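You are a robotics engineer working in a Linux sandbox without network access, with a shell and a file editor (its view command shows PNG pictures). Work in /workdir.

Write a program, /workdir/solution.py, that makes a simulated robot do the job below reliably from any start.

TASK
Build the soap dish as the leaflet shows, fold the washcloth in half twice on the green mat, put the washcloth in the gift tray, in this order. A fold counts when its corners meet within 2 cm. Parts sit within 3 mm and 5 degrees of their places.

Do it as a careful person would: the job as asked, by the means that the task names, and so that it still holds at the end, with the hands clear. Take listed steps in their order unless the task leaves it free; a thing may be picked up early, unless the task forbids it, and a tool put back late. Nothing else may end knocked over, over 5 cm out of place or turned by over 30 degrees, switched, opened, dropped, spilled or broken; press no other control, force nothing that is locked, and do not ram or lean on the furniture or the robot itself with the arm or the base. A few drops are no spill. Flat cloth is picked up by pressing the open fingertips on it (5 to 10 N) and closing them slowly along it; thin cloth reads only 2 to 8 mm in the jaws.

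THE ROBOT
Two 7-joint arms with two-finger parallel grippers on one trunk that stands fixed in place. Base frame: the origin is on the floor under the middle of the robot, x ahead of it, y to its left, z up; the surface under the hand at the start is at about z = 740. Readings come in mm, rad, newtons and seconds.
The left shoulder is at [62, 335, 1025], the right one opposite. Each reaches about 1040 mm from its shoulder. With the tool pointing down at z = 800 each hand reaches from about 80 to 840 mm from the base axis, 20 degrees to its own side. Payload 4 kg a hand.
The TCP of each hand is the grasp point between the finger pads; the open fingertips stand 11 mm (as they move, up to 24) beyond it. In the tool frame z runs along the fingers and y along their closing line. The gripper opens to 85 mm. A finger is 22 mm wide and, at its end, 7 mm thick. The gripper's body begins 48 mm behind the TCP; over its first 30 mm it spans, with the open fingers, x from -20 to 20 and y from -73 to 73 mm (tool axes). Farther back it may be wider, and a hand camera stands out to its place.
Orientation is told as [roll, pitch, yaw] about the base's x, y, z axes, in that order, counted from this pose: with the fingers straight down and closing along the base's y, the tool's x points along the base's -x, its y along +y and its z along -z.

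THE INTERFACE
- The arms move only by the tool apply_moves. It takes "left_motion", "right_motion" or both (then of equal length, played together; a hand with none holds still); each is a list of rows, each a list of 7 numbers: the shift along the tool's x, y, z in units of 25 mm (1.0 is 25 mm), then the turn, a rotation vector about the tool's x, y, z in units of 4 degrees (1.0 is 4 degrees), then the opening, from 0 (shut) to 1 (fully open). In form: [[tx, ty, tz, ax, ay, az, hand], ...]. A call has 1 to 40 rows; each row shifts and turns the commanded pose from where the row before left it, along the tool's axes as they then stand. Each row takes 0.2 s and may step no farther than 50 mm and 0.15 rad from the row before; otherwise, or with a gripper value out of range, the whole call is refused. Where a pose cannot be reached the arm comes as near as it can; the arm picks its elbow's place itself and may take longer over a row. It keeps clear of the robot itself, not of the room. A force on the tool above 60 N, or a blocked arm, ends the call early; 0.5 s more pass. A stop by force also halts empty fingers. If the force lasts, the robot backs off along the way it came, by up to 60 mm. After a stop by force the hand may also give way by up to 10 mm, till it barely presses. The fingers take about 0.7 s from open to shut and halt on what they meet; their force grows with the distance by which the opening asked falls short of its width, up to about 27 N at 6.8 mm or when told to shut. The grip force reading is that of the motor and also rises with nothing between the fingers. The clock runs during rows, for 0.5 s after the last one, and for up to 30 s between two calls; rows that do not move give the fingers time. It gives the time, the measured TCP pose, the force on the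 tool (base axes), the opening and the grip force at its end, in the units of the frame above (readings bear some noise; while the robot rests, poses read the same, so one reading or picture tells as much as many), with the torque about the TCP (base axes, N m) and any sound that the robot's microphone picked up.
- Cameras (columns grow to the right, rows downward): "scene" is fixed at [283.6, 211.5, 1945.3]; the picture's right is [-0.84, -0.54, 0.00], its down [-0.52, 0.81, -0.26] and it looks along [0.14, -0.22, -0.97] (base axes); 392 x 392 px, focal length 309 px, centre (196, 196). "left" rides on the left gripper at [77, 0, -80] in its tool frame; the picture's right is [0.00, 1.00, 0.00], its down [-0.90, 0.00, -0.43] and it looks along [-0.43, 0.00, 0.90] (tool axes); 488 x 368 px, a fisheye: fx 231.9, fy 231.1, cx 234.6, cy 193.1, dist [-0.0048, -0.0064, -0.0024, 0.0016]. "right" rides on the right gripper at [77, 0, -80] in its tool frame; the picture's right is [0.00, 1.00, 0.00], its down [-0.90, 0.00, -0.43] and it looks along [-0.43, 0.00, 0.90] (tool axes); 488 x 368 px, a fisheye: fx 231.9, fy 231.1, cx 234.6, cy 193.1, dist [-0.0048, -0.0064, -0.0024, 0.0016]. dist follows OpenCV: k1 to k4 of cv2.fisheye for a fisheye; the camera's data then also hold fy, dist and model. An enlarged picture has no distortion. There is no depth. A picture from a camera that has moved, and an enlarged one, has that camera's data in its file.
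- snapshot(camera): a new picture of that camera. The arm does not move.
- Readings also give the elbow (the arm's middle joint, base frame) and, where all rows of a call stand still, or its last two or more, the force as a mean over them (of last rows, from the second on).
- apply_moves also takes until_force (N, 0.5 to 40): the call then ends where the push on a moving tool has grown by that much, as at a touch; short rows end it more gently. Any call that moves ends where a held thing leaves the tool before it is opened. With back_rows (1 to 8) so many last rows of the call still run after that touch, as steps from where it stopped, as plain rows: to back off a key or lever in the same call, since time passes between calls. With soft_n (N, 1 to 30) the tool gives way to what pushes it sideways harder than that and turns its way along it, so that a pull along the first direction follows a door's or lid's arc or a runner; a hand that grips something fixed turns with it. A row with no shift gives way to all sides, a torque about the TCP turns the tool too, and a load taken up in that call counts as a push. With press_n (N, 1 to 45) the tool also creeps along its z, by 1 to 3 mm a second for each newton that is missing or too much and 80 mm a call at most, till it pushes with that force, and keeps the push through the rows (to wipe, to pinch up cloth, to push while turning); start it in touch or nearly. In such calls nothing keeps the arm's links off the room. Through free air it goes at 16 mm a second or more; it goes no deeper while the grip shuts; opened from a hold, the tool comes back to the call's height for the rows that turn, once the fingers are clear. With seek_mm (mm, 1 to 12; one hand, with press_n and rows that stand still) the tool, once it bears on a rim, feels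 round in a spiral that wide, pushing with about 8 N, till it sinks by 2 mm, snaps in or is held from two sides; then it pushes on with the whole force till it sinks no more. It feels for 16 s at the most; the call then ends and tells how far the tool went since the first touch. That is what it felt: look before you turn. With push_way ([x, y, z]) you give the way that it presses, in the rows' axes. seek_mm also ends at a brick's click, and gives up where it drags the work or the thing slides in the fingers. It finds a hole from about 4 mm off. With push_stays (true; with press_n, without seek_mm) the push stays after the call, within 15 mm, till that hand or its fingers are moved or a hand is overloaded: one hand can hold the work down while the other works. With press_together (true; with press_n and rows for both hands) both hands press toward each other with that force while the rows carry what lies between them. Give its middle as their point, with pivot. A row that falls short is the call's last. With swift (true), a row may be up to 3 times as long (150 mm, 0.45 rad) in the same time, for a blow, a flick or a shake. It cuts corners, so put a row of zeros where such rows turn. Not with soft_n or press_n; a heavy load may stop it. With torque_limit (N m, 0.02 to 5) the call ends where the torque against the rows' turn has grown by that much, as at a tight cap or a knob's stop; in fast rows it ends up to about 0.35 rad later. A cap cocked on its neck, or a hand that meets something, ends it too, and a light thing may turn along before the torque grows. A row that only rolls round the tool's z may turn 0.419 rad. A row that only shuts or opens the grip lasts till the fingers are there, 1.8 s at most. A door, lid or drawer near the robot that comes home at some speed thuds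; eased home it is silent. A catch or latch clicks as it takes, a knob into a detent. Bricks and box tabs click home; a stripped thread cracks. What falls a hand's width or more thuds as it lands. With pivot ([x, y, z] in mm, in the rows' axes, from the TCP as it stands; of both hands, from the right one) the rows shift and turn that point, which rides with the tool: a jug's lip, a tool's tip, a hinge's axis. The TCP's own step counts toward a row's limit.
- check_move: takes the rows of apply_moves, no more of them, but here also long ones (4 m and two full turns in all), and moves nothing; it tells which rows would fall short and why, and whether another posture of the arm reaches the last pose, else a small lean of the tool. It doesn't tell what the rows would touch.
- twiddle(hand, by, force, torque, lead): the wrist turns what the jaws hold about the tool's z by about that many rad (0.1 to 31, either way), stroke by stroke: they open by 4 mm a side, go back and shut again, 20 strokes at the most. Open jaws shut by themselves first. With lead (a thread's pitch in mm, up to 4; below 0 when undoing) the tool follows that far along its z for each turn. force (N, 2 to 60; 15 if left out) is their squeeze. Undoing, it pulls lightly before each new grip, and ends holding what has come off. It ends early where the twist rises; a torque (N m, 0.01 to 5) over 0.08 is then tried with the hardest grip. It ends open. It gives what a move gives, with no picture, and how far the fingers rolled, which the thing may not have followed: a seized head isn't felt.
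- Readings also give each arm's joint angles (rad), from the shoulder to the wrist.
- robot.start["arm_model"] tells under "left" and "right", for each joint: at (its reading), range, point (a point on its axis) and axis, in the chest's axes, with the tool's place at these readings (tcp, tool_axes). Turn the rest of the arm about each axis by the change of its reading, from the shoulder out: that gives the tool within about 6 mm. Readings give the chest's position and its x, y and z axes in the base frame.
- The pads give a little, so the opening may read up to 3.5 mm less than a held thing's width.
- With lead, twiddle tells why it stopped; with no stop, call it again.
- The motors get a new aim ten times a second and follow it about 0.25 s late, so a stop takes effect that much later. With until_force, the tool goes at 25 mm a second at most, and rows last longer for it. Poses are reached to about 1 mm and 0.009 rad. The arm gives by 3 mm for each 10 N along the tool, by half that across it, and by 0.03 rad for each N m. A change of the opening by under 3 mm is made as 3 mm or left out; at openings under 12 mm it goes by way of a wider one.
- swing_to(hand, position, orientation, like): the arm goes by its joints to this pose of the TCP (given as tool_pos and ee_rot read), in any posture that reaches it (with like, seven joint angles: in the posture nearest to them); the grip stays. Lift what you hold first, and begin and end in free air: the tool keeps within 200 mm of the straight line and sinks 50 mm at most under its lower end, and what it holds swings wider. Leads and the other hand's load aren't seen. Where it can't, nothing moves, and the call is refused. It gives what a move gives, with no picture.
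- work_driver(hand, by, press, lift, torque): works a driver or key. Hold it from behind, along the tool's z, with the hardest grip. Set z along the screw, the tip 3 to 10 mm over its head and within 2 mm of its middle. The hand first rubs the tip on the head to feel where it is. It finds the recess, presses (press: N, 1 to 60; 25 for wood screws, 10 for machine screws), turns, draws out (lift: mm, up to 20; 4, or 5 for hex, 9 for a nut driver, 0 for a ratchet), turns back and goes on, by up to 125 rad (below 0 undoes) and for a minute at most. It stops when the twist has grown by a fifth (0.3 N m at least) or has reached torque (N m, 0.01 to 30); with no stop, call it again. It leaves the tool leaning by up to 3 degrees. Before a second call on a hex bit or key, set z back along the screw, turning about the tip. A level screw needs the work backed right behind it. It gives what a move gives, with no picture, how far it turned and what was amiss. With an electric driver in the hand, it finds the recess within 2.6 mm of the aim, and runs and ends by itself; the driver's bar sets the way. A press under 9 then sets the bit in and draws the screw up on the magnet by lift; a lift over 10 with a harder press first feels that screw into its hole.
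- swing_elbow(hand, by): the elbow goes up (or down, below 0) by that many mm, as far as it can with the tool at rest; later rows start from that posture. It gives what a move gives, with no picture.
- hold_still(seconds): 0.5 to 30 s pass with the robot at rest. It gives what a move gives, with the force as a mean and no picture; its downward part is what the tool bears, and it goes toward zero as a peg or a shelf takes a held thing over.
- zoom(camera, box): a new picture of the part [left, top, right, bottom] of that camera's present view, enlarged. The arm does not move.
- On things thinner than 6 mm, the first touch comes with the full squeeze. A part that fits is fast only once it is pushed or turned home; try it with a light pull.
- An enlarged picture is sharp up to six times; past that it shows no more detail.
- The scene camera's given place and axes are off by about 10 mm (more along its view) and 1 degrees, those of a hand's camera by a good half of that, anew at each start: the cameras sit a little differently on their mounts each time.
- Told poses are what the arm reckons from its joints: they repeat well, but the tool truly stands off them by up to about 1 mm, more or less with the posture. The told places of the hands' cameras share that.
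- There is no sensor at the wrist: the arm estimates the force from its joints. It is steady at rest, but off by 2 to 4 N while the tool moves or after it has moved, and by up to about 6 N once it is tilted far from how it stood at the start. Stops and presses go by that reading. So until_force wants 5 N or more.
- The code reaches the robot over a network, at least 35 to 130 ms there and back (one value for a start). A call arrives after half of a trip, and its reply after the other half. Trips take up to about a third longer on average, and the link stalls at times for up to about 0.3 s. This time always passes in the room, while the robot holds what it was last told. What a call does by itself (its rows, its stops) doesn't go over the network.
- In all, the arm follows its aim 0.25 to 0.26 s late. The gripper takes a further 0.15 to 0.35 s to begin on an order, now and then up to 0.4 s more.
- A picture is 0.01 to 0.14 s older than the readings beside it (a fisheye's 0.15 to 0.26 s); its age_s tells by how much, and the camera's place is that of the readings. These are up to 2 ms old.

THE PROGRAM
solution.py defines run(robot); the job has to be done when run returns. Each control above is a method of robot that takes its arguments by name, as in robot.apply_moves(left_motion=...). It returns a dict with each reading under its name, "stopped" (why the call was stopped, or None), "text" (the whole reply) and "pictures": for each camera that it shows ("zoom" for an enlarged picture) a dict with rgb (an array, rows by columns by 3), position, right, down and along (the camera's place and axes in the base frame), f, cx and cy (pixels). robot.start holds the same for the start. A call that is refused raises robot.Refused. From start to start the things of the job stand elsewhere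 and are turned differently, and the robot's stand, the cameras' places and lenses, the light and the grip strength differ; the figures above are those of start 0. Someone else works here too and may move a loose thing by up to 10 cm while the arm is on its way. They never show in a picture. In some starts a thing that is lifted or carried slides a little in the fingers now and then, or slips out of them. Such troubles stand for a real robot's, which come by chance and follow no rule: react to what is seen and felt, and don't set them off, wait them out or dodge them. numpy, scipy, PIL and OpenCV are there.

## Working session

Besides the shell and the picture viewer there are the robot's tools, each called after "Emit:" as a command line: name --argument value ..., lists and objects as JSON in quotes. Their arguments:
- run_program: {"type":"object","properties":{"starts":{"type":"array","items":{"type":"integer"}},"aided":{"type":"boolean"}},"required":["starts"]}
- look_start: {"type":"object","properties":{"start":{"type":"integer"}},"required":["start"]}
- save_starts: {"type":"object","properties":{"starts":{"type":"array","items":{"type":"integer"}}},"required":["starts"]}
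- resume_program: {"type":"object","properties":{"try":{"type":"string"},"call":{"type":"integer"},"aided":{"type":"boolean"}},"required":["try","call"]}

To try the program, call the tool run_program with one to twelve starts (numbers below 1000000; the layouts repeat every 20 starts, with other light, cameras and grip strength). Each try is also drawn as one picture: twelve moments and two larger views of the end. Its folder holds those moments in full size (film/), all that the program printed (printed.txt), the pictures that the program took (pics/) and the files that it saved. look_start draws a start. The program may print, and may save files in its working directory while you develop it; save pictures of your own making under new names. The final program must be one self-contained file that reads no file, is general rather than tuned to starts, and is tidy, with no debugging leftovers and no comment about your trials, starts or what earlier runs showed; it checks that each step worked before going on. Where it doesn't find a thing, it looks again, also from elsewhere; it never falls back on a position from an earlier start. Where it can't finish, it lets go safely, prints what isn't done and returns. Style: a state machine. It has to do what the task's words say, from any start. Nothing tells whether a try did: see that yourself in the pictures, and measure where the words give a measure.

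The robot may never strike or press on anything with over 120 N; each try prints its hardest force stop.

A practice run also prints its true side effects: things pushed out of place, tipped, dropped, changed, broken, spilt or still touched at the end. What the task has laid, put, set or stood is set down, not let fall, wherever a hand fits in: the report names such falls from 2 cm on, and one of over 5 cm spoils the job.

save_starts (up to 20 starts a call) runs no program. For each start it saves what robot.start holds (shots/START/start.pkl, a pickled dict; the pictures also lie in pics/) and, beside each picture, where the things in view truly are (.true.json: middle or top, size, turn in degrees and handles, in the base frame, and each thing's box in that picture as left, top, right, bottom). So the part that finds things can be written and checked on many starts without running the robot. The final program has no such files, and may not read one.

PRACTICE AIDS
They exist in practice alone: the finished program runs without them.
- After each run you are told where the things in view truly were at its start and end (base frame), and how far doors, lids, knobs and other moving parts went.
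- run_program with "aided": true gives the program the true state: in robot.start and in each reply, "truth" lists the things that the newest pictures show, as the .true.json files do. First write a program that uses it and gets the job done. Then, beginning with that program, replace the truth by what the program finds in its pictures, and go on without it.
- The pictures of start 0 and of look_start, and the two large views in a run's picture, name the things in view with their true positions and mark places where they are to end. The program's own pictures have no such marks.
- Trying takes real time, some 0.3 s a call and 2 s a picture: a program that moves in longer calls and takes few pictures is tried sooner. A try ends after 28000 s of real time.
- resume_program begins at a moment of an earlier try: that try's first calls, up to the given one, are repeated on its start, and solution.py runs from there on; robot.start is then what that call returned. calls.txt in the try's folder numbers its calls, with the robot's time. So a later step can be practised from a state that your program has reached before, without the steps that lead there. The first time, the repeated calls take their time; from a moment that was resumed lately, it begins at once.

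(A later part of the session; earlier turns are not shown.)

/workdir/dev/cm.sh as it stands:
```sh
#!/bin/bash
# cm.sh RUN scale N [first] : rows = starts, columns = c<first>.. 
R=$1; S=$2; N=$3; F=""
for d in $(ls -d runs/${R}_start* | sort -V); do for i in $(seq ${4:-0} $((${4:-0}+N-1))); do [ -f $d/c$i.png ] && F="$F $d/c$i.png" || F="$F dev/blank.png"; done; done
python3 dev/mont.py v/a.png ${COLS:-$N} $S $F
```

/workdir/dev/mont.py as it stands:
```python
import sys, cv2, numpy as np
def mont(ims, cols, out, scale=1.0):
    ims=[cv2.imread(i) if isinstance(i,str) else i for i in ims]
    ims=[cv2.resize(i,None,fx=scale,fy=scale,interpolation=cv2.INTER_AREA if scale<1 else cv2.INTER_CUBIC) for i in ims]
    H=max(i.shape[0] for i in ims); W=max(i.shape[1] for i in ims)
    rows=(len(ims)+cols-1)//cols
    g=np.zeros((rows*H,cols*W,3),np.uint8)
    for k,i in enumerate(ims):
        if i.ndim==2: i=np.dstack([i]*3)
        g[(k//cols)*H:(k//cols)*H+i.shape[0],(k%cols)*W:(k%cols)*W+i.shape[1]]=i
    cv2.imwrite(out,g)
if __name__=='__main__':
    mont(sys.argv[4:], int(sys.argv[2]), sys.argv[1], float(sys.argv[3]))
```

Emit:
run_program --starts '[60,61,62,63,64,65,66,67,68,69,70,71]' --aided true

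```text
start 60: the program ran to its end; ended at 210 s after 99 calls; force stops 0; side effects: none; picture: runs/047_start60/film.png
truly, at the start (base frame, mm): soap dish frame middle [432.0, -259.0, 748.0], turned -102.0 degrees; wooden slat middle [583.0, -214.0, 754.0], turned -177.0 degrees; wooden slat middle [585.0, -252.0, 754.0], turned -177.0 degrees; wooden slat middle [587.0, -290.0, 754.0], turned -177.0 degrees; wooden slat middle [589.0, -328.0, 754.0], turned -177.0 degrees; wooden slat middle [590.0, -366.0, 754.0], turned -177.0 degrees; wooden slat middle [592.0, -404.0, 754.0], turned -177.0 degrees; violet soap bar middle [681.0, -305.0, 757.0], turned -87.0 degrees; washcloth middle [547.0, 248.0, 758.0], its own corners [[600.0, 201.0, 743.0], [500.0, 244.0, 743.0], [451.0, 346.0, 752.0], [684.0, 275.0, 745.0]], 44% lying open; green mat top [734.0, -80.0, 740.0], turned 90.0 degrees; gift tray top [634.0, -307.0, 745.0], turned -87.0 degrees; gift tray middle [634.0, -307.0, 752.0], turned -87.0 degrees; wing nut middle [661.0, -650.0, 758.0], turned 180.0 degrees
truly, at the end (base frame, mm): soap dish frame middle [432.0, -259.0, 748.0], turned -102.0 degrees; wooden slat middle [583.0, -214.0, 754.0], turned -177.0 degrees; wooden slat middle [585.0, -252.0, 754.0], turned -177.0 degrees; wooden slat middle [587.0, -290.0, 754.0], turned -177.0 degrees; wooden slat middle [589.0, -328.0, 754.0], turned -177.0 degrees; wooden slat middle [590.0, -366.0, 754.0], turned -177.0 degrees; wooden slat middle [592.0, -404.0, 754.0], turned -177.0 degrees; violet soap bar middle [681.0, -305.0, 757.0], turned -87.0 degrees; washcloth middle [524.0, 73.0, 752.0], its own corners [[583.0, 2.0, 743.0], [595.0, 5.0, 753.0], [602.0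, 19.0, 758.0], [600.0, 115.0, 750.0]], 32% lying open; green mat top [734.0, -80.0, 740.0], turned 90.0 degrees; gift tray top [634.0, -307.0, 745.0], turned -87.0 degrees; gift tray middle [634.0, -307.0, 752.0], turned -87.0 degrees

start 61: the program ran to its end; ended at 211 s after 99 calls; force stops 0; side effects: none; picture: runs/047_start61/film.png
truly, at the start (base frame, mm): soap dish frame middle [333.0, -227.0, 748.0], turned -94.0 degrees; wooden slat middle [530.0, -197.0, 754.0], turned 168.0 degrees; wooden slat middle [522.0, -235.0, 754.0], turned 168.0 degrees; wooden slat middle [515.0, -272.0, 754.0], turned 168.0 degrees; wooden slat middle [507.0, -309.0, 754.0], turned 168.0 degrees; wooden slat middle [500.0, -346.0, 754.0], turned 168.0 degrees; wooden slat middle [492.0, -384.0, 754.0], turned 168.0 degrees; violet soap bar middle [602.0, -309.0, 757.0], turned -102.0 degrees; washcloth middle [467.0, 223.0, 758.0], its own corners [[523.0, 183.0, 743.0], [420.0, 212.0, 743.0], [359.0, 307.0, 748.0], [596.0, 271.0, 744.0]], 44% lying open; green mat top [634.0, -80.0, 740.0], turned 90.0 degrees; gift tray top [556.0, -300.0, 745.0], turned -102.0 degrees; gift tray middle [556.0, -300.0, 752.0], turned -102.0 degrees; leaflet middle [845.0, -6.0, 873.0], turned -86.0 degrees; wing nut middle [561.0, -650.0, 758.0], turned -180.0 degrees; short wall middle [709.0, -650.0, 773.0], turned -180.0 degrees; wing nut middle [561.0, -700.0, 758.0], turned -180.0 degrees
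truly, at the end (base frame, mm): soap dish frame middle [333.0, -227.0, 748.0], turned -94.0 degrees; wooden slat middle [530.0, -197.0, 754.0], turned 168.0 degrees; wooden slat middle [522.0, -235.0, 754.0], turned 168.0 degrees; wooden slat middle [515.0, -272.0, 754.0], turned 168.0 degrees; wooden slat middle [507.0, -309.0, 754.0], turned 168.0 degrees; wooden slat middle [500.0, -346.0, 754.0], turned 168.0 degrees; wooden slat middle [492.0, -384.0, 754.0], turned 168.0 degrees; violet soap bar middle [602.0, -309.0, 757.0], turned -102.0 degrees; washcloth middle [492.0, 75.0, 754.0], its own corners [[545.0, 9.0, 743.0], [548.0, 7.0, 751.0], [553.0, 15.0, 768.0], [547.0, 26.0, 743.0]], 26% lying open; green mat top [634.0, -80.0, 740.0], turned 90.0 degrees; gift tray top [556.0, -300.0, 745.0], turned -102.0 degrees; gift tray middle [556.0, -300.0, 752.0], turned -102.0 degrees; wing nut middle [561.0, -650.0, 758.0], turned -180.0 degrees

start 62: the program ran to its end; ended at 205 s after 99 calls; force stops 0; side effects: none; picture: runs/047_start62/film.png
truly, at the start (base frame, mm): soap dish frame middle [411.0, -317.0, 748.0], turned -86.0 degrees; wooden slat middle [729.0, -369.0, 754.0], turned 88.0 degrees; wooden slat middle [691.0, -368.0, 754.0], turned 88.0 degrees; wooden slat middle [653.0, -366.0, 754.0], turned 88.0 degrees; wooden slat middle [615.0, -365.0, 754.0], turned 88.0 degrees; wooden slat middle [577.0, -364.0, 754.0], turned 88.0 degrees; wooden slat middle [539.0, -363.0, 754.0], turned 88.0 degrees; violet soap bar middle [631.0, -459.0, 757.0], turned 178.0 degrees; washcloth middle [625.0, 111.0, 760.0], its own corners [[663.0, 51.0, 743.0], [581.0, 118.0, 743.0], [564.0, 231.0, 749.0], [749.0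, 118.0, 745.0]], 41% lying open; green mat top [734.0, -180.0, 740.0], turned 90.0 degrees; gift tray top [632.0, -412.0, 745.0], turned 178.0 degrees; gift tray middle [632.0, -412.0, 752.0], turned 178.0 degrees; wing nut middle [661.0, -750.0, 758.0], turned -180.0 degrees
truly, at the end (base frame, mm): soap dish frame middle [411.0, -317.0, 748.0], turned -86.0 degrees; wooden slat middle [729.0, -369.0, 754.0], turned 88.0 degrees; wooden slat middle [691.0, -368.0, 754.0], turned 88.0 degrees; wooden slat middle [653.0, -366.0, 754.0], turned 88.0 degrees; wooden slat middle [615.0, -365.0, 754.0], turned 88.0 degrees; wooden slat middle [577.0, -364.0, 754.0], turned 88.0 degrees; wooden slat middle [539.0, -363.0, 754.0], turned 88.0 degrees; violet soap bar middle [631.0, -459.0, 757.0], turned 178.0 degrees; washcloth middle [529.0, 69.0, 754.0], its own corners [[588.0, 4.0, 744.0], [590.0, 2.0, 753.0], [597.0, 14.0, 764.0], [586.0, 23.0, 743.0]], 26% lying open; gift tray top [632.0, -412.0, 745.0], turned 178.0 degrees; gift tray middle [632.0, -412.0, 752.0], turned 178.0 degrees

start 63: the program ran to its end; ended at 213 s after 99 calls; force stops 0; side effects: none; picture: runs/047_start63/film.png
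truly, at the start (base frame, mm): soap dish frame middle [434.0, -207.0, 748.0], turned -100.0 degrees; wooden slat middle [574.0, -157.0, 754.0], turned 178.0 degrees; wooden slat middle [573.0, -195.0, 754.0], turned 178.0 degrees; wooden slat middle [572.0, -233.0, 754.0], turned 178.0 degrees; wooden slat middle [571.0, -271.0, 754.0], turned 178.0 degrees; wooden slat middle [570.0, -309.0, 754.0], turned 178.0 degrees; wooden slat middle [568.0, -347.0, 754.0], turned 178.0 degrees; violet soap bar middle [664.0, -255.0, 757.0], turned -92.0 degrees; washcloth middle [597.0, 313.0, 760.0], its own corners [[641.0, 257.0, 743.0], [552.0, 314.0, 743.0], [521.0, 425.0, 749.0], [723.0, 325.0, 745.0]], 41% lying open; green mat top [734.0, -30.0, 740.0], turned 90.0 degrees; gift tray top [617.0, -254.0, 745.0], turned -92.0 degrees; gift tray middle [617.0, -254.0, 752.0], turned -92.0 degrees
truly, at the end (base frame, mm): soap dish frame middle [434.0, -207.0, 748.0], turned -100.0 degrees; wooden slat middle [574.0, -159.0, 754.0], turned 178.0 degrees; wooden slat middle [573.0, -197.0, 754.0], turned 178.0 degrees; wooden slat middle [572.0, -234.0, 754.0], turned 178.0 degrees; wooden slat middle [571.0, -272.0, 754.0], turned 178.0 degrees; wooden slat middle [569.0, -310.0, 754.0], turned 178.0 degrees; wooden slat middle [568.0, -349.0, 754.0], turned 178.0 degrees; violet soap bar middle [664.0, -257.0, 757.0], turned -92.0 degrees; washcloth middle [528.0, 99.0, 754.0], its own corners [[585.0, 32.0, 745.0], [587.0, 32.0, 751.0], [597.0, 40.0, 766.0], [586.0, 55.0, 743.0]], 27% lying open; green mat top [734.0, -30.0, 740.0], turned 90.0 degrees; gift tray top [617.0, -255.0, 745.0], turned -92.0 degrees; gift tray middle [617.0, -255.0, 752.0], turned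 -92.0 degrees

start 64: the program ran to its end; ended at 180 s after 85 calls; force stops 0; side effects: none; picture: runs/047_start64/film.png
truly, at the start (base frame, mm): soap dish frame middle [507.0, -84.0, 748.0], turned -89.0 degrees; wooden slat middle [628.0, -110.0, 754.0], turned -180.0 degrees; wooden slat middle [628.0, -148.0, 754.0], turned -180.0 degrees; wooden slat middle [628.0, -186.0, 754.0], turned -180.0 degrees; wooden slat middle [628.0, -224.0, 754.0], turned -180.0 degrees; wooden slat middle [628.0, -262.0, 754.0], turned -180.0 degrees; wooden slat middle [628.0, -300.0, 754.0], turned -180.0 degrees; violet soap bar middle [721.0, -205.0, 757.0], turned -90.0 degrees; washcloth middle [626.0, 342.0, 759.0], its own corners [[645.0, 274.0, 743.0], [563.0, 369.0, 744.0], [589.0, 466.0, 743.0], [735.0, 295.0, 744.0]], 37% lying open; green mat top [784.0, 20.0, 740.0], turned 90.0 degrees; gift tray top [674.0, -205.0, 745.0], turned -90.0 degrees; gift tray middle [674.0, -205.0, 752.0], turned -90.0 degrees; wing nut middle [711.0, -550.0, 758.0], turned -180.0 degrees
truly, at the end (base frame, mm): soap dish frame middle [507.0, -84.0, 748.0], turned -89.0 degrees; wooden slat middle [628.0, -110.0, 754.0], turned -180.0 degrees; wooden slat middle [628.0, -148.0, 754.0], turned -180.0 degrees; wooden slat middle [628.0, -186.0, 754.0], turned -180.0 degrees; wooden slat middle [628.0, -224.0, 754.0], turned -180.0 degrees; wooden slat middle [628.0, -262.0, 754.0], turned -180.0 degrees; wooden slat middle [628.0, -300.0, 754.0], turned -180.0 degrees; violet soap bar middle [721.0, -205.0, 757.0], turned -90.0 degrees; washcloth middle [612.0, 237.0, 753.0], its own corners [[543.0, 162.0, 743.0], [554.0, 151.0, 746.0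], [578.0, 144.0, 753.0], [684.0, 183.0, 744.0]], 34% lying open; green mat top [784.0, 20.0, 740.0], turned 90.0 degrees; gift tray top [674.0, -205.0, 745.0], turned -90.0 degrees

start 65: the program ran to its end; ended at 215 s after 99 calls; force stops 0; side effects: none; picture: runs/047_start65/film.png
truly, at the start (base frame, mm): soap dish frame middle [434.0, -139.0, 748.0], turned -86.0 degrees; wooden slat middle [681.0, -355.0, 754.0], turned -11.0 degrees; wooden slat middle [688.0, -318.0, 754.0], turned -11.0 degrees; wooden slat middle [695.0, -281.0, 754.0], turned -11.0 degrees; wooden slat middle [702.0, -243.0, 754.0], turned -11.0 degrees; wooden slat middle [709.0, -206.0, 754.0], turned -11.0 degrees; wooden slat middle [717.0, -169.0, 754.0], turned -11.0 degrees; violet soap bar middle [608.0, -245.0, 757.0], turned 79.0 degrees; washcloth middle [510.0, 292.0, 759.0], its own corners [[559.0, 238.0, 743.0], [463.0, 286.0, 743.0], [424.0, 389.0, 750.0], [633.0, 325.0, 745.0]], 43% lying open; green mat top [734.0, -30.0, 740.0], turned 90.0 degrees; gift tray top [654.0, -253.0, 745.0], turned 79.0 degrees; gift tray middle [654.0, -253.0, 752.0], turned 79.0 degrees
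truly, at the end (base frame, mm): soap dish frame middle [434.0, -139.0, 748.0], turned -86.0 degrees; wooden slat middle [681.0, -355.0, 754.0], turned -11.0 degrees; wooden slat middle [688.0, -318.0, 754.0], turned -11.0 degrees; wooden slat middle [695.0, -281.0, 754.0], turned -11.0 degrees; wooden slat middle [702.0, -243.0, 754.0], turned -11.0 degrees; wooden slat middle [709.0, -206.0, 754.0], turned -11.0 degrees; wooden slat middle [717.0, -169.0, 754.0], turned -11.0 degrees; violet soap bar middle [608.0, -245.0, 757.0], turned 79.0 degrees; washcloth middle [533.0, 168.0, 752.0], its own corners [[594.0, 102.0, 743.0], [601.0, 102.0, 747.0], [605.0, 111.0, 762.0], [612.0, 183.0, 752.0]], 31% lying open; green mat top [734.0, -30.0, 740.0], turned 90.0 degrees; gift tray top [654.0, -253.0, 745.0], turned 79.0 degrees; gift tray middle [654.0, -253.0, 752.0], turned 79.0 degrees

start 66: the program ran to its end; ended at 210 s after 99 calls; force stops 0; side effects: none; picture: runs/047_start66/film.png
truly, at the start (base frame, mm): soap dish frame middle [440.0, -342.0, 748.0], turned -93.0 degrees; wooden slat middle [583.0, -227.0, 754.0], turned -167.0 degrees; wooden slat middle [592.0, -264.0, 754.0], turned -167.0 degrees; wooden slat middle [600.0, -301.0, 754.0], turned -167.0 degrees; wooden slat middle [608.0, -338.0, 754.0], turned -167.0 degrees; wooden slat middle [617.0, -376.0, 754.0], turned -167.0 degrees; wooden slat middle [625.0, -413.0, 754.0], turned -167.0 degrees; violet soap bar middle [695.0, -299.0, 757.0], turned -77.0 degrees; washcloth middle [556.0, 181.0, 759.0], its own corners [[615.0, 139.0, 743.0], [512.0, 170.0, 743.0], [454.0, 273.0, 747.0], [681.0, 227.0, 745.0]], 44% lying open; green mat top [734.0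, -130.0, 740.0], turned 90.0 degrees; gift tray top [649.0, -310.0, 745.0], turned -77.0 degrees; gift tray middle [649.0, -310.0, 752.0], turned -77.0 degrees; wing nut middle [661.0, -700.0, 758.0], turned -180.0 degrees
truly, at the end (base frame, mm): soap dish frame middle [440.0, -342.0, 748.0], turned -93.0 degrees; wooden slat middle [583.0, -227.0, 754.0], turned -167.0 degrees; wooden slat middle [592.0, -264.0, 754.0], turned -167.0 degrees; wooden slat middle [600.0, -301.0, 754.0], turned -167.0 degrees; wooden slat middle [608.0, -338.0, 754.0], turned -167.0 degrees; wooden slat middle [617.0, -376.0, 754.0], turned -167.0 degrees; wooden slat middle [625.0, -413.0, 754.0], turned -167.0 degrees; violet soap bar middle [695.0, -299.0, 757.0], turned -77.0 degrees; washcloth middle [527.0, 68.0, 754.0], its own corners [[588.0, 5.0, 745.0], [587.0, 2.0, 751.0], [596.0, 18.0, 769.0], [584.0, 21.0, 743.0]], 27% lying open; green mat top [734.0, -130.0, 740.0], turned 90.0 degrees; gift tray top [649.0, -310.0, 745.0], turned -77.0 degrees; gift tray middle [649.0, -310.0, 752.0], turned -77.0 degrees

start 67: the program ran to its end; ended at 213 s after 99 calls; force stops 0; side effects: none; picture: runs/047_start67/film.png
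truly, at the start (base frame, mm): soap dish frame middle [381.0, -215.0, 748.0], turned 58.0 degrees; wooden slat middle [648.0, -299.0, 754.0], turned -4.0 degrees; wooden slat middle [650.0, -261.0, 754.0], turned -4.0 degrees; wooden slat middle [653.0, -223.0, 754.0], turned -4.0 degrees; wooden slat middle [656.0, -185.0, 754.0], turned -4.0 degrees; wooden slat middle [659.0, -147.0, 754.0], turned -4.0 degrees; wooden slat middle [661.0, -109.0, 754.0], turned -4.0 degrees; violet soap bar middle [562.0, -197.0, 757.0], turned 86.0 degrees; washcloth middle [552.0, 328.0, 760.0], its own corners [[601.0, 277.0, 743.0], [506.0, 330.0, 743.0], [472.0, 438.0, 748.0], [681.0, 342.0, 745.0]], 41% lying open; green mat top [684.0, 20.0, 740.0], turned 90.0 degrees; gift tray top [609.0, -201.0, 745.0], turned 86.0 degrees; gift tray middle [609.0, -201.0, 752.0], turned 86.0 degrees
truly, at the end (base frame, mm): soap dish frame middle [381.0, -215.0, 748.0], turned 58.0 degrees; wooden slat middle [648.0, -299.0, 754.0], turned -4.0 degrees; wooden slat middle [650.0, -261.0, 754.0], turned -4.0 degrees; wooden slat middle [653.0, -223.0, 754.0], turned -4.0 degrees; wooden slat middle [656.0, -185.0, 754.0], turned -4.0 degrees; wooden slat middle [659.0, -147.0, 754.0], turned -4.0 degrees; wooden slat middle [661.0, -109.0, 754.0], turned -4.0 degrees; violet soap bar middle [562.0, -197.0, 757.0], turned 86.0 degrees; washcloth middle [488.0, 157.0, 754.0], its own corners [[538.0, 90.0, 744.0], [548.0, 90.0, 751.0], [558.0, 103.0, 767.0], [544.0, 110.0, 743.0]], 28% lying open; green mat top [684.0, 20.0, 740.0], turned 90.0 degrees; gift tray top [609.0, -201.0, 745.0], turned 86.0 degrees; wing nut middle [611.0, -550.0, 758.0], turned -180.0 degrees; wing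 nut middle [611.0, -600.0, 758.0], turned -180.0 degrees; gift tray middle [609.0, -201.0, 752.0], turned 86.0 degrees; wing nut middle [611.0, -650.0, 758.0], turned -180.0 degrees

start 68: the program ran to its end; ended at 218 s after 99 calls; force stops 0; side effects: none; picture: runs/047_start68/film.png
truly, at the start (base frame, mm): soap dish frame middle [332.0, -293.0, 748.0], turned -84.0 degrees; wooden slat middle [486.0, -311.0, 754.0], turned 179.0 degrees; wooden slat middle [485.0, -349.0, 754.0], turned 179.0 degrees; wooden slat middle [485.0, -387.0, 754.0], turned 179.0 degrees; wooden slat middle [484.0, -425.0, 754.0], turned 179.0 degrees; wooden slat middle [484.0, -463.0, 754.0], turned 179.0 degrees; wooden slat middle [483.0, -501.0, 754.0], turned 179.0 degrees; violet soap bar middle [577.0, -407.0, 757.0], turned -91.0 degrees; washcloth middle [504.0, 182.0, 759.0], its own corners [[553.0, 131.0, 743.0], [456.0, 179.0, 743.0], [421.0, 283.0, 749.0], [627.0, 210.0, 745.0]], 42% lying open; green mat top [634.0, -180.0, 740.0], turned 90.0 degrees; gift tray top [530.0, -407.0, 745.0], turned -91.0 degrees; gift tray middle [530.0, -407.0, 752.0], turned -91.0 degrees
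truly, at the end (base frame, mm): soap dish frame middle [332.0, -293.0, 748.0], turned -84.0 degrees; wooden slat middle [486.0, -311.0, 754.0], turned 179.0 degrees; wooden slat middle [485.0, -349.0, 754.0], turned 179.0 degrees; wooden slat middle [485.0, -387.0, 754.0], turned 179.0 degrees; wooden slat middle [484.0, -425.0, 754.0], turned 179.0 degrees; wooden slat middle [484.0, -463.0, 754.0], turned 179.0 degrees; wooden slat middle [483.0, -501.0, 754.0], turned 179.0 degrees; violet soap bar middle [577.0, -407.0, 757.0], turned -91.0 degrees; washcloth middle [489.0, 69.0, 754.0], its own corners [[547.0, 6.0, 743.0], [551.0, 7.0, 752.0], [555.0, 12.0, 766.0], [539.0, 22.0, 744.0]], 26% lying open; green mat top [634.0, -180.0, 740.0], turned 90.0 degrees; gift tray top [530.0, -407.0, 745.0], turned -91.0 degrees; gift tray middle [530.0, -407.0, 752.0], turned -91.0 degrees

start 69: the program ran to its end; ended at 208 s after 99 calls; force stops 0; side effects: none; picture: runs/047_start69/film.png
truly, at the start (base frame, mm): soap dish frame middle [384.0, -295.0, 748.0], turned -105.0 degrees; wooden slat middle [542.0, -210.0, 754.0], turned -179.0 degrees; wooden slat middle [542.0, -248.0, 754.0], turned -179.0 degrees; wooden slat middle [543.0, -286.0, 754.0], turned -179.0 degrees; wooden slat middle [544.0, -324.0, 754.0], turned -179.0 degrees; wooden slat middle [544.0, -362.0, 754.0], turned -179.0 degrees; wooden slat middle [545.0, -400.0, 754.0], turned -179.0 degrees; violet soap bar middle [636.0, -304.0, 757.0], turned -89.0 degrees; washcloth middle [515.0, 217.0, 761.0], its own corners [[556.0, 159.0, 743.0], [473.0, 228.0, 743.0], [458.0, 340.0, 750.0], [638.0, 212.0, 745.0]], 40% lying open; green mat top [684.0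, -80.0, 740.0], turned 90.0 degrees; gift tray top [589.0, -304.0, 745.0], turned -89.0 degrees; gift tray middle [589.0, -304.0, 752.0], turned -89.0 degrees; wing nut middle [611.0, -650.0, 758.0], turned -180.0 degrees; wing nut middle [611.0, -700.0, 758.0], turned -180.0 degrees; leaflet middle [831.0, -76.0, 873.0], turned -93.0 degrees
truly, at the end (base frame, mm): soap dish frame middle [384.0, -295.0, 748.0], turned -105.0 degrees; wooden slat middle [542.0, -210.0, 754.0], turned -179.0 degrees; wooden slat middle [542.0, -248.0, 754.0], turned -179.0 degrees; wooden slat middle [543.0, -286.0, 754.0], turned -179.0 degrees; wooden slat middle [544.0, -324.0, 754.0], turned -179.0 degrees; wooden slat middle [544.0, -362.0, 754.0], turned -179.0 degrees; wooden slat middle [545.0, -400.0, 754.0], turned -179.0 degrees; violet soap bar middle [636.0, -304.0, 757.0], turned -89.0 degrees; washcloth middle [488.0, 69.0, 754.0], its own corners [[544.0, 1.0, 746.0], [546.0, 1.0, 752.0], [556.0, 13.0, 763.0], [544.0, 23.0, 743.0]], 27% lying open; green mat top [684.0, -80.0, 740.0], turned 90.0 degrees; gift tray top [589.0, -304.0, 745.0], turned -89.0 degrees; gift tray middle [589.0, -304.0, 752.0], turned -89.0 degrees; wing nut middle [611.0, -650.0, 758.0], turned -180.0 degrees

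start 70: the program ran to its end; ended at 224 s after 103 calls; force stops 0; side effects: none; picture: runs/047_start70/film.png
truly, at the start (base frame, mm): soap dish frame middle [537.0, -375.0, 748.0], turned -96.0 degrees; wooden slat middle [673.0, -272.0, 754.0], turned -175.0 degrees; wooden slat middle [676.0, -310.0, 754.0], turned -175.0 degrees; wooden slat middle [679.0, -348.0, 754.0], turned -175.0 degrees; wooden slat middle [683.0, -385.0, 754.0], turned -175.0 degrees; wooden slat middle [686.0, -423.0, 754.0], turned -175.0 degrees; wooden slat middle [689.0, -461.0, 754.0], turned -175.0 degrees; violet soap bar middle [774.0, -358.0, 757.0], turned -85.0 degrees; washcloth middle [702.0, 208.0, 760.0], its own corners [[723.0, 136.0, 743.0], [651.0, 234.0, 743.0], [668.0, 335.0, 743.0], [809.0, 149.0, 744.0]], 40% lying open; green mat top [834.0, -130.0, 740.0], turned 90.0 degrees; gift tray top [727.0, -362.0, 745.0], turned -85.0 degrees; gift tray middle [727.0, -362.0, 752.0], turned -85.0 degrees
truly, at the end (base frame, mm): soap dish frame middle [537.0, -375.0, 748.0], turned -96.0 degrees; wooden slat middle [673.0, -272.0, 754.0], turned -175.0 degrees; wooden slat middle [676.0, -310.0, 754.0], turned -175.0 degrees; wooden slat middle [679.0, -348.0, 754.0], turned -175.0 degrees; wooden slat middle [683.0, -385.0, 754.0], turned -175.0 degrees; wooden slat middle [686.0, -423.0, 754.0], turned -175.0 degrees; wooden slat middle [689.0, -461.0, 754.0], turned -175.0 degrees; violet soap bar middle [774.0, -358.0, 757.0], turned -85.0 degrees; washcloth middle [615.0, 70.0, 752.0], its own corners [[677.0, 1.0, 743.0], [688.0, 3.0, 748.0], [694.0, 20.0, 764.0], [690.0, 135.0, 749.0]], 33% lying open; green mat top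 [834.0, -130.0, 740.0], turned 90.0 degrees; gift tray top [727.0, -362.0, 745.0], turned -85.0 degrees

start 71: the program ran to its end; ended at 211 s after 99 calls; force stops 0; side effects: none; picture: runs/047_start71/film.png
truly, at the start (base frame, mm): soap dish frame middle [338.0, -264.0, 748.0], turned -81.0 degrees; wooden slat middle [478.0, -260.0, 754.0], turned 180.0 degrees; wooden slat middle [478.0, -298.0, 754.0], turned 180.0 degrees; wooden slat middle [478.0, -336.0, 754.0], turned 180.0 degrees; wooden slat middle [478.0, -374.0, 754.0], turned 180.0 degrees; wooden slat middle [478.0, -412.0, 754.0], turned 180.0 degrees; wooden slat middle [478.0, -450.0, 754.0], turned 180.0 degrees; violet soap bar middle [571.0, -355.0, 757.0], turned -90.0 degrees; washcloth middle [455.0, 195.0, 759.0], its own corners [[515.0, 155.0, 743.0], [397.0, 172.0, 744.0], [344.0, 257.0, 745.0], [568.0, 236.0, 744.0]], 38% lying open; green mat top [634.0, -130.0, 740.0], turned 90.0 degrees; gift tray top [524.0, -355.0, 745.0], turned -90.0 degrees; gift tray middle [524.0, -355.0, 752.0], turned -90.0 degrees; wing nut middle [561.0, -700.0, 758.0], turned 180.0 degrees; wing nut middle [561.0, -750.0, 758.0], turned 180.0 degrees; short wall middle [709.0, -700.0, 773.0], turned 180.0 degrees; short wall middle [709.0, -750.0, 773.0], turned 180.0 degrees
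truly, at the end (base frame, mm): soap dish frame middle [338.0, -264.0, 748.0], turned -81.0 degrees; wooden slat middle [478.0, -260.0, 754.0], turned 180.0 degrees; wooden slat middle [478.0, -298.0, 754.0], turned 180.0 degrees; wooden slat middle [478.0, -336.0, 754.0], turned 180.0 degrees; wooden slat middle [478.0, -374.0, 754.0], turned 180.0 degrees; wooden slat middle [478.0, -412.0, 754.0], turned 180.0 degrees; wooden slat middle [478.0, -450.0, 754.0], turned 180.0 degrees; violet soap bar middle [571.0, -355.0, 757.0], turned -90.0 degrees; washcloth middle [486.0, 69.0, 754.0], its own corners [[542.0, 2.0, 744.0], [549.0, 7.0, 751.0], [556.0, 14.0, 765.0], [539.0, 22.0, 743.0]], 27% lying open; green mat top [634.0, -130.0, 740.0], turned 90.0 degrees; gift tray top [524.0, -355.0, 745.0], turned -90.0 degrees; gift tray middle [524.0, -355.0, 752.0], turned -90.0 degrees; leaflet middle [785.0, -50.0, 873.0], turned -85.0 degrees
```

```bash
cd /workdir; python3 dev/fs.py 047; COLS=8 bash dev/cm.sh 047 0.5 4 2
```

```text
60: F1 R -3,-5 L -2,-13 sl 7,0 | w12.6/8.9 a -3,-5 41 1,7,22 b -3,-16 S16 | w8.1 a -13,-28 41 -3,-15,16 b -7,-13 S31 X | w7.8 a -17,-113 41 2,-96,8 b -7,-14 S114 X
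61: F1 R -4,-10 L 2,-16 sl 9,-3 | w6.4/10.0 a -5,-10 41 -5,0,31 b 1,-14 S15 | w8.0 a -3,-18 41 1,-9,28 b -4,-11 S20 | w8.0 a -2,-17 41 6,-11,25 b -5,-8 S19
62: F1 R -1,-10 L 0,-11 sl 10,-2 | w11.6/8.0 a -1,-11 41 0,3,23 b 1,-15 S15 X | w7.6 a -4,-15 41 3,-4,22 b -4,-12 S16 X | w7.6 a 2,-19 41 11,-9,21 b -7,-12 S21 X
63: F1 R -8,-11 L -3,-15 sl 7,-1 | w7.1/9.6 a -8,-10 41 -1,-2,24 b -3,-13 S16 X | w8.1 a 0,-21 41 8,-11,27 b -7,-12 S23 X | w7.8 a -1,-23 41 11,-15,23 b -10,-8 S23
64: F1 R 0,-13 L -4,-13 sl 8,1 | w7.3/7.3 a -2,-13 41 7,13,18 b -6,-22 S28 X | w6.8 a -141,-21 41 -106,-39,9 b -24,7 S143 X
65: F1 R -9,-9 L 1,-15 sl 9,-3 | w6.8/7.6 a -9,-9 41 -2,-1,26 b -1,-17 S18 X | w8.0 a -7,-13 41 -2,-6,27 b -1,-11 S17 X | w7.6 a -18,-81 41 -7,-72,10 b -4,-9 S83 X
66: F1 R 1,-13 L -5,-12 sl 8,4 | w6.9/9.9 a 0,-13 41 4,-1,26 b -6,-20 S21 X | w8.1 a -3,-16 41 1,-5,28 b -8,-18 S24 X | w7.6 a 4,-16 41 12,-3,26 b -9,-16 S19 X
67: F1 R -9,-10 L -7,-14 sl 2,2 | w7.2/8.3 a -11,-11 41 3,-2,20 b -4,-13 S17 X | w7.2 a -9,-16 41 7,-3,24 b -9,-13 S21 X | w7.2 a -6,-20 41 14,-7,24 b -10,-13 S24
68: F1 R -3,-10 L 1,-14 sl 8,-2 | w7.7/11.2 a -4,-10 41 -7,0,22 b 4,-9 S11 | w8.3 a 3,-14 41 10,-6,23 b -3,-8 S16 | w8.0 a 8,-16 41 16,-10,22 b -4,-5 S19
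69: F1 R -7,-9 L -4,-14 sl 6,1 | w10.8/8.4 a -7,-9 41 -1,3,22 b -2,-15 S15 X | w8.4 a -5,-18 41 4,-4,21 b -6,-14 S19 X | w8.0 a 0,-22 41 12,-10,20 b -10,-12 S22 X
70: F1 R -2,-10 L 3,-11 sl 10,-3 | w12.4/10.5 a -3,-10 41 -4,4,21 b -1,-17 S17 X | w7.6 a -10,-114 41 -4,-97,13 b -3,-16 S114 X | w7.6 a -13,-134 41 4,-115,15 b -6,-17 S135 X
71: F1 R -6,-8 L -2,-12 sl 6,-2 | w12.7/9.2 a -5,-8 41 -1,5,20 b 2,-12 S14 | w8.9 a -4,-17 41 5,-4,24 b -3,-10 S17 | w8.4 a 3,-20 41 17,-8,22 b -7,-7 S20
```

View /workdir/v/a.png

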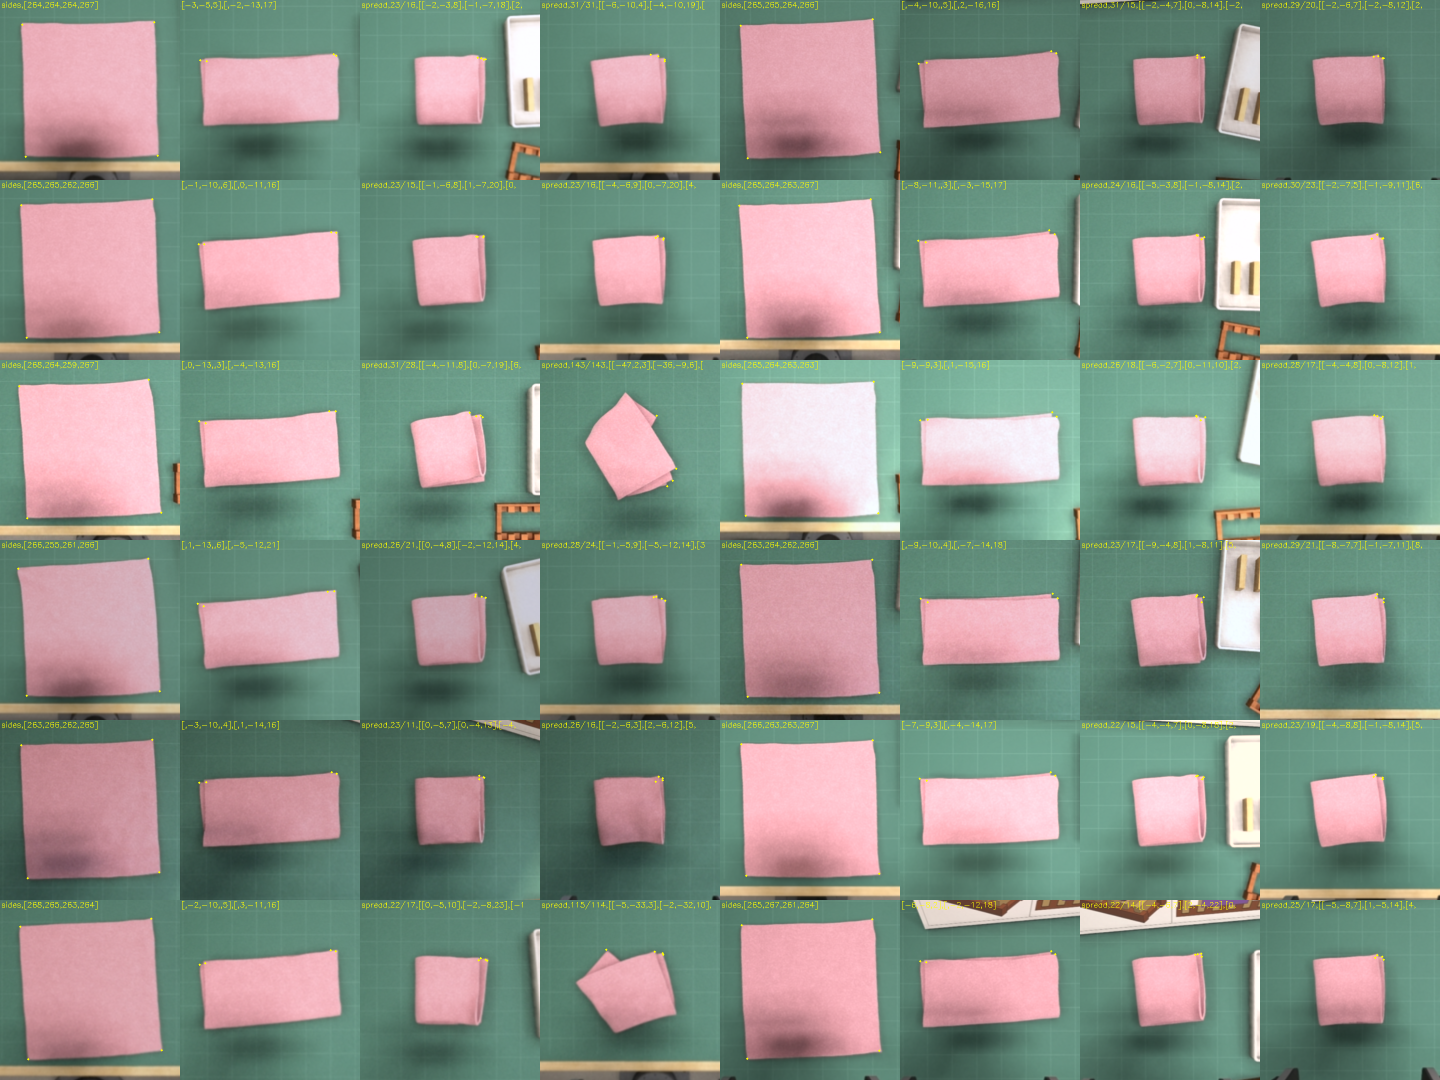

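```bash
cd /workdir; for r in 038 039 040 042 043 045 046; do echo "== $r"; python3 dev/fs.py $r 2>/dev/null | cut -c1-150; done
```

```text
== 038
0: F1 R -5,2 L -5,-7 sl -6,-11 | w5.9 a -5,3 41 -12,34,18 b 6,-39 S39 X F1 R 9,-5 L 22,-14 sl 0,-17 X F1 R -8,-3 L -5,-14 sl -4,-12 | w9.2 a -8,-3 41 
1: F1 R -4,-7 L -2,-20 sl -5,-6 | w7.3 a -3,-8 41 -4,2,30 b -1,-14 S14 | w8.1 a -5,-13 41 -3,-6,27 b -4,-11 S18 X F1 R -4,5 L -11,1 sl -7,-5 | w8.1 a 
2: F1 R -6,3 L -11,-7 sl -9,-6 | w7.2 a -5,3 41 -16,27,25 b 1,-37 S37 X F1 R 16,-6 L 21,-10 sl -7,-13 | w6.8 a 15,-7 41 -14,2,21 b 24,-16 S30 | w8.0 a
3: F1 R -9,-11 L 2,-14 sl -5,-3 | w7.0 a -8,-11 41 -17,0,21 b 5,-16 S20 | w8.1 a -3,-16 41 -11,-6,21 b 5,-13 S20 X F1 R -9,-11 L 8,-13 sl -6,-4 | w7.0
6: F1 R -6,-8 L 7,-13 sl -8,-2 | w7.4 a -6,-7 41 -16,2,19 b 4,-17 S19 | w7.4 a -5,-7 41 -15,3,16 b 5,-16 S17 | w8.2 a -1,-13 41 -11,-8,21 b 7,-13 S21 
7: F1 R -6,-3 L -7,-11 sl -9,-10 | w7.7 a -5,-3 41 -14,23,16 b 7,-30 S31 | w7.7 a -4,-10 41 -11,14,18 b 3,-27 S27 X F1 R 6,1 L 13,-8 sl -13,-5 | w7.3 
8: F1 R 1,-7 L 4,-11 sl -9,-4 | w12.9 a 0,-8 41 -9,7,23 b 6,-17 S18 | w7.6 a 3,-11 41 -4,2,21 b 5,-16 S17 X F1 R 13,-5 L 18,-13 sl -3,-10 | w13.2 a 13
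9: F1 R -9,-10 L 3,-15 sl -3,-3 F1 R -9,-10 L 9,-5 sl -3,-5 | w6.8 a -9,-10 41 -20,2,24 b 8,-19 S21 X F1 R 9,0 L 14,-10 sl 1,-7 X F1 R 6,-4 L 0,-19 sl
== 039
2: F1 R 9,-1 L 18,-14 sl -5,-17 X
== 040
10: F1 R -12,-8 L -7,-11 sl -9,-3 | w7.3 a -12,-8 41 -2,5,24 b 1,-19 S19
11: F1 R 9,3 L -8,-14 sl -10,-5 | w7.6 a 12,3 41 17,8,21 b -2,-19 S19
12: F1 R -10,-12 L -5,-16 sl -7,-4 | w7.2 a -10,-13 41 3,3,23 b 0,-16 S21 X
13: F1 R -5,-7 L -8,-15 sl -14,0 | w10.8 a -5,-7 41 0,1,18 b -1,-19 S19 X
14: F1 R -11,-9 L -7,-18 sl -6,-11 | w10.8 a -10,-10 41 -1,9,17 b 1,-15 S21
15: F1 R -5,-4 L -3,-13 sl -1,-3 | w9.2 a -8,-6 41 -5,22,20 b 4,-20 S28
16: F1 R -20,-2 L -8,-14 sl -5,-1 | w11.6 a -19,-2 41 3,16,20 b -2,-13 S28
17: F1 R -6,-6 L -9,-16 sl -13,-9 | w8.4 a -5,-7 41 11,8,15 b -7,-28 S29 X
18: F1 R -12,-5 L -5,-15 sl 0,-3 | w7.2 a -12,-6 41 1,5,21 b 1,-12 S17
19: F1 R -1,-10 L 4,-18 sl -2,-12 | w7.1 a -1,-11 41 -2,2,36 b 9,-31 S32 X
20: F1 R 5,6 L -3,-23 sl 7,-9 | w6.8 a 5,3 41 11,18,21 b -4,-23 S23
21: F1 R -7,-13 L 5,-20 sl 1,-11 | w8.9 a -7,-13 41 -8,14,20 b 10,-17 S27
== 042
36: F1 R 3,-14 L 10,-16 sl 2,-13 X | w6.7 a 4,-13 41 -16,5,33 b 26,-17 S31 | w7.6 a 1,-122 41 -9,-125,45 b 21,6 S125 X
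37: F1 R -4,-10 L -5,-12 sl -7,-1 | w7.2 a -6,-9 41 -9,3,26 b 8,-10 S13 | w8.4 a 6,-24 41 1,-14,31 b 14,-5 S25 X
38: F1 R -5,-13 L 1,-17 sl -6,-4 | w6.4 a -3,-11 41 -20,-1,28 b 19,-12 S22 | w9.1 a 3,-16 41 -7,-17,23 b 15,-4 S22
39: F1 R -10,-13 L -2,-14 sl -5,-4 | w6.8 a -10,-11 41 -11,-4,29 b 11,-16 S20 X | w6.8 a -11,-9 41 -6,-8,24 b 6,-11 S19 X
40: F1 R 3,-13 L 8,-17 sl 1,-7 | w7.6 a 3,-12 41 -10,10,34 b 20,-22 S30 | w8.0 a 4,-12 41 -7,-11,21 b 18,-3 S18 X
41: F1 R 0,-14 L 9,-13 sl 1,-13 | w5.6 a 1,-11 41 -23,-2,33 b 26,-23 S35 X | w4.5 a 27,-52 41 26,-257,1 b 19,-3 S264 X
42: F1 R -5,-6 L 2,-15 sl 1,-8 | w6.8 a -4,-7 41 -17,17,34 b 16,-26 S31 | w8.5 a -36,-88 41 -37,-84,27 b 9,-5 S95 X
43: F1 R -5,-9 L -11,-14 sl -9,0 | w7.3 a -5,-9 41 -12,4,29 b 13,-10 S16 | w8.4 a -27,-110 41 -32,-106,26 b 9,1 S113 X
44: F1 R 4,-13 L 5,-15 sl 2,-8 | w6.5 a 5,-12 41 -12,8,34 b 22,-18 S28 | w6.8 a -18,-92 41 -16,-96,45 b 11,2 S97 X
45: F1 R 7,-10 L 7,-15 sl 0,-11 | w6.8 a 6,-11 41 -10,5,34 b 19,-17 S25 | w8.0 a 6,-133 41 6,-134,5 b 7,2 S134 X
46: F1 R 26,-7 L 30,-16 sl 5,0 X | w6.7 a 26,-7 41 6,22,33 b 14,-26 S35 X | w6.7 a 27,-8 41 8,17,25 b 14,-26 S31 X
47: F1 R -3,-6 L 4,-16 sl 1,-8 | w6.7 a -3,-7 41 -20,-1,32 b 22,-7 S23 | w7.8 a 3,-92 41 -6,-92,23 b 17,0 S93 X
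== 043
36: F1 R -5,-9 L 5,-13 sl -1,-8 | w6.3 a -5,-10 41 -23,-6,25 b 21,-13 S25
37: F1 R 2,-14 L 9,-18 sl 2,-15 X | w6.0 a 2,-14 41 -7,5,33 b 11,-19 S22
41: F1 R 6,-8 L 6,-15 sl -4,-12 | w7.3 a 7,-9 41 -11,-7,27 b 21,-11 S24
42: F1 R -1,-8 L 5,-16 sl 0,-11 | w7.1 a -1,-7 41 -19,3,32 b 22,-16 S27
43: F1 R -4,-8 L -5,-15 sl 1,-1 | w7.3 a -3,-7 41 -10,5,28 b 12,-9 S15
45: F1 R -2,-7 L -4,-14 sl -1,0 | w7.1 a -2,-6 41 -5,7,30 b 8,-11 S14
46: F1 R 19,-8 L 27,-17 sl 7,2 X | w6.4 a 19,-9 41 -6,19,32 b 24,-26 S38 | w6.4 a 20,-9 41 -9,14,32 b 29,-24 S38 X
== 045
36: F1 R -4,-11 L 0,-10 sl 11,3 | w8.0/8.0 a -6,-11 41 -3,4,18 b 0,-15 S15 | w7.6 a -20,-88 41 -16,-70,9 b -2,-16 S90 X
37: F1 R -2,-8 L -4,-14 sl 9,6 | w3.6/11.2 a -3,-6 41 4,3,17 b -9,-36 S37 X | w3.6/11.2 a -6,-5 41 5,-4,15 b -34,-7 S35 X
38: F1 R -3,-12 L -5,-13 sl 10,3 | w7.2/10.4 a -3,-11 41 -7,3,26 b 6,-15 S16 | w8.8 a -9,-14 41 -12,2,28 b 3,-14 S17
39: F1 R -10,-8 L -8,-11 sl 3,11 | w6.8/8.4 a -10,-8 41 1,8,24 b -6,-15 S19 | w7.2 a -7,-11 41 -3,6,28 b -6,-15 S17
40: F1 R -17,-8 L -10,-13 sl 8,4 | w6.8/10.8 a -18,-8 41 -8,12,23 b 0,-19 S22 | w6.8 a -14,-14 41 -8,3,21 b -3,-12 S20 X
41: F1 R -6,-8 L 2,-14 sl 7,-1 | w7.3/12.0 a -5,-8 41 -14,2,29 b 10,-10 S14 | w7.3 a -3,-19 41 -12,-9,30 b 7,-6 S19
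42: F1 R -10,-6 L -1,-14 sl 7,3 | w7.1/12.9 a -8,-6 41 -2,6,20 b -2,-12 S13 | w8.2 a -12,-9 41 -9,6,28 b -4,-12 S15
44: F1 R 1,-9 L -6,-10 sl 6,5 | w7.1/8.4 a 1,-9 41 -7,5,27 b 5,-16 S17
46: F1 R -6,-10 L -4,-11 sl 9,5 | w6.7/13.2 a -6,-9 41 -6,20,18 b 2,-26 S29 | w6.7 a -18,-107 41 -18,-76,11 b 2,-23 S109 X
== 046
48: F1 R -9,-8 L -4,-15 sl 3,1 | w13.3/13.0 a -9,-8 41 -4,10,23 b 0,-11 S19 | P0w7.6 a -8,-18 41 -5,1,26 b -1,-7 S20 X | P1w8.3 a -4,-22 41 -2,2,25 b 
49: F1 R -13,-10 L -7,-18 sl 2,-1 | w6.8/12.2 a -13,-10 41 -12,12,28 b 8,-10 S22 | P1w9.5 a -11,-16 41 -3,4,27 b 0,-7 S22 | P2w12.2 a -10,-14 41 0,-4,
50: F1 R -9,-10 L -9,-16 sl 2,3 | w8.7/8.0 a -9,-10 41 -4,9,20 b -3,-18 S20 | P2w7.6 a 18,-80 41 79,-188,5 b 1,-18 S221 X
51: F1 R -10,-11 L -8,-14 sl 5,0 | w6.8/8.0 a -9,-10 41 -9,12,23 b 0,-21 S22 | P0w8.0 a -6,-17 41 -6,4,25 b -1,-17 S21 X | P1w8.7 a -11,-16 41 -7,4,29
52: F1 R -12,-7 L -7,-16 sl 1,0 | w10.8/9.7 a -11,-8 41 -5,11,18 b -3,-14 S20 | P1w8.4 a -6,-11 41 5,11,22 b -7,-18 S25 | P2w7.6 a -8,-6 41 6,12,18 b 
53: F1 R -5,-12 L -8,-20 sl 3,3 | w6.7/11.8 a -5,-12 41 -12,5,31 b 5,-11 S18 | P2w13.3 a -26,-21 41 -30,-11,23 b 3,-6 S33 X | P0w6.7 a -25,-23 41 -32,
54: F1 R -9,-8 L -5,-17 sl 4,-1 | w8.4/9.7 a -8,-9 41 0,27,15 b -6,-23 S37 X | P0w6.5 a -6,-16 41 -1,23,22 b -5,-21 S39 X | P1w8.7 a -8,-21 41 -3,15,2
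55: F1 R -10,-12 L -1,-14 sl 5,-4 | w6.4/11.2 a -9,-11 41 -4,22,19 b 0,-21 S33 X | P1w9.6 a -7,-21 41 -3,12,24 b 1,-22 S33 X | P2w13.7 a -8,-14 41 -2,
56: F1 R -21,-12 L -6,-14 sl 3,0 | w10.5/7.6 a -20,-12 41 -3,7,15 b -1,-11 S25 | P2w8.0 a -19,-159 41 0,-131,3 b 3,-17 S160 X
57: F1 R -9,-8 L -9,-13 sl 0,4 | w7.0/12.9 a -9,-8 41 -6,5,23 b -1,-17 S17 | P0w8.5 a -10,-11 41 -6,6,30 b 0,-16 S17 | P1w10.4 a -8,-11 41 -3,3,28 b -
58: F1 R -14,-8 L -9,-15 sl 4,0 | w7.2/10.0 a -14,-8 41 -5,16,21 b -4,-9 S26 | P1w9.2 a -10,-16 41 -4,14,23 b -4,-13 S31 X | P2w8.0 a -2,-9 41 1,18,20
59: F1 R -9,-11 L -6,-13 sl 1,-1 | w7.1/8.5 a -8,-11 41 -7,10,26 b 1,-19 S21 | P2w8.7 a -5,-9 41 -4,6,27 b -1,-17 S17 | P0w7.6 a -3,-13 41 -5,4,25 b -
```

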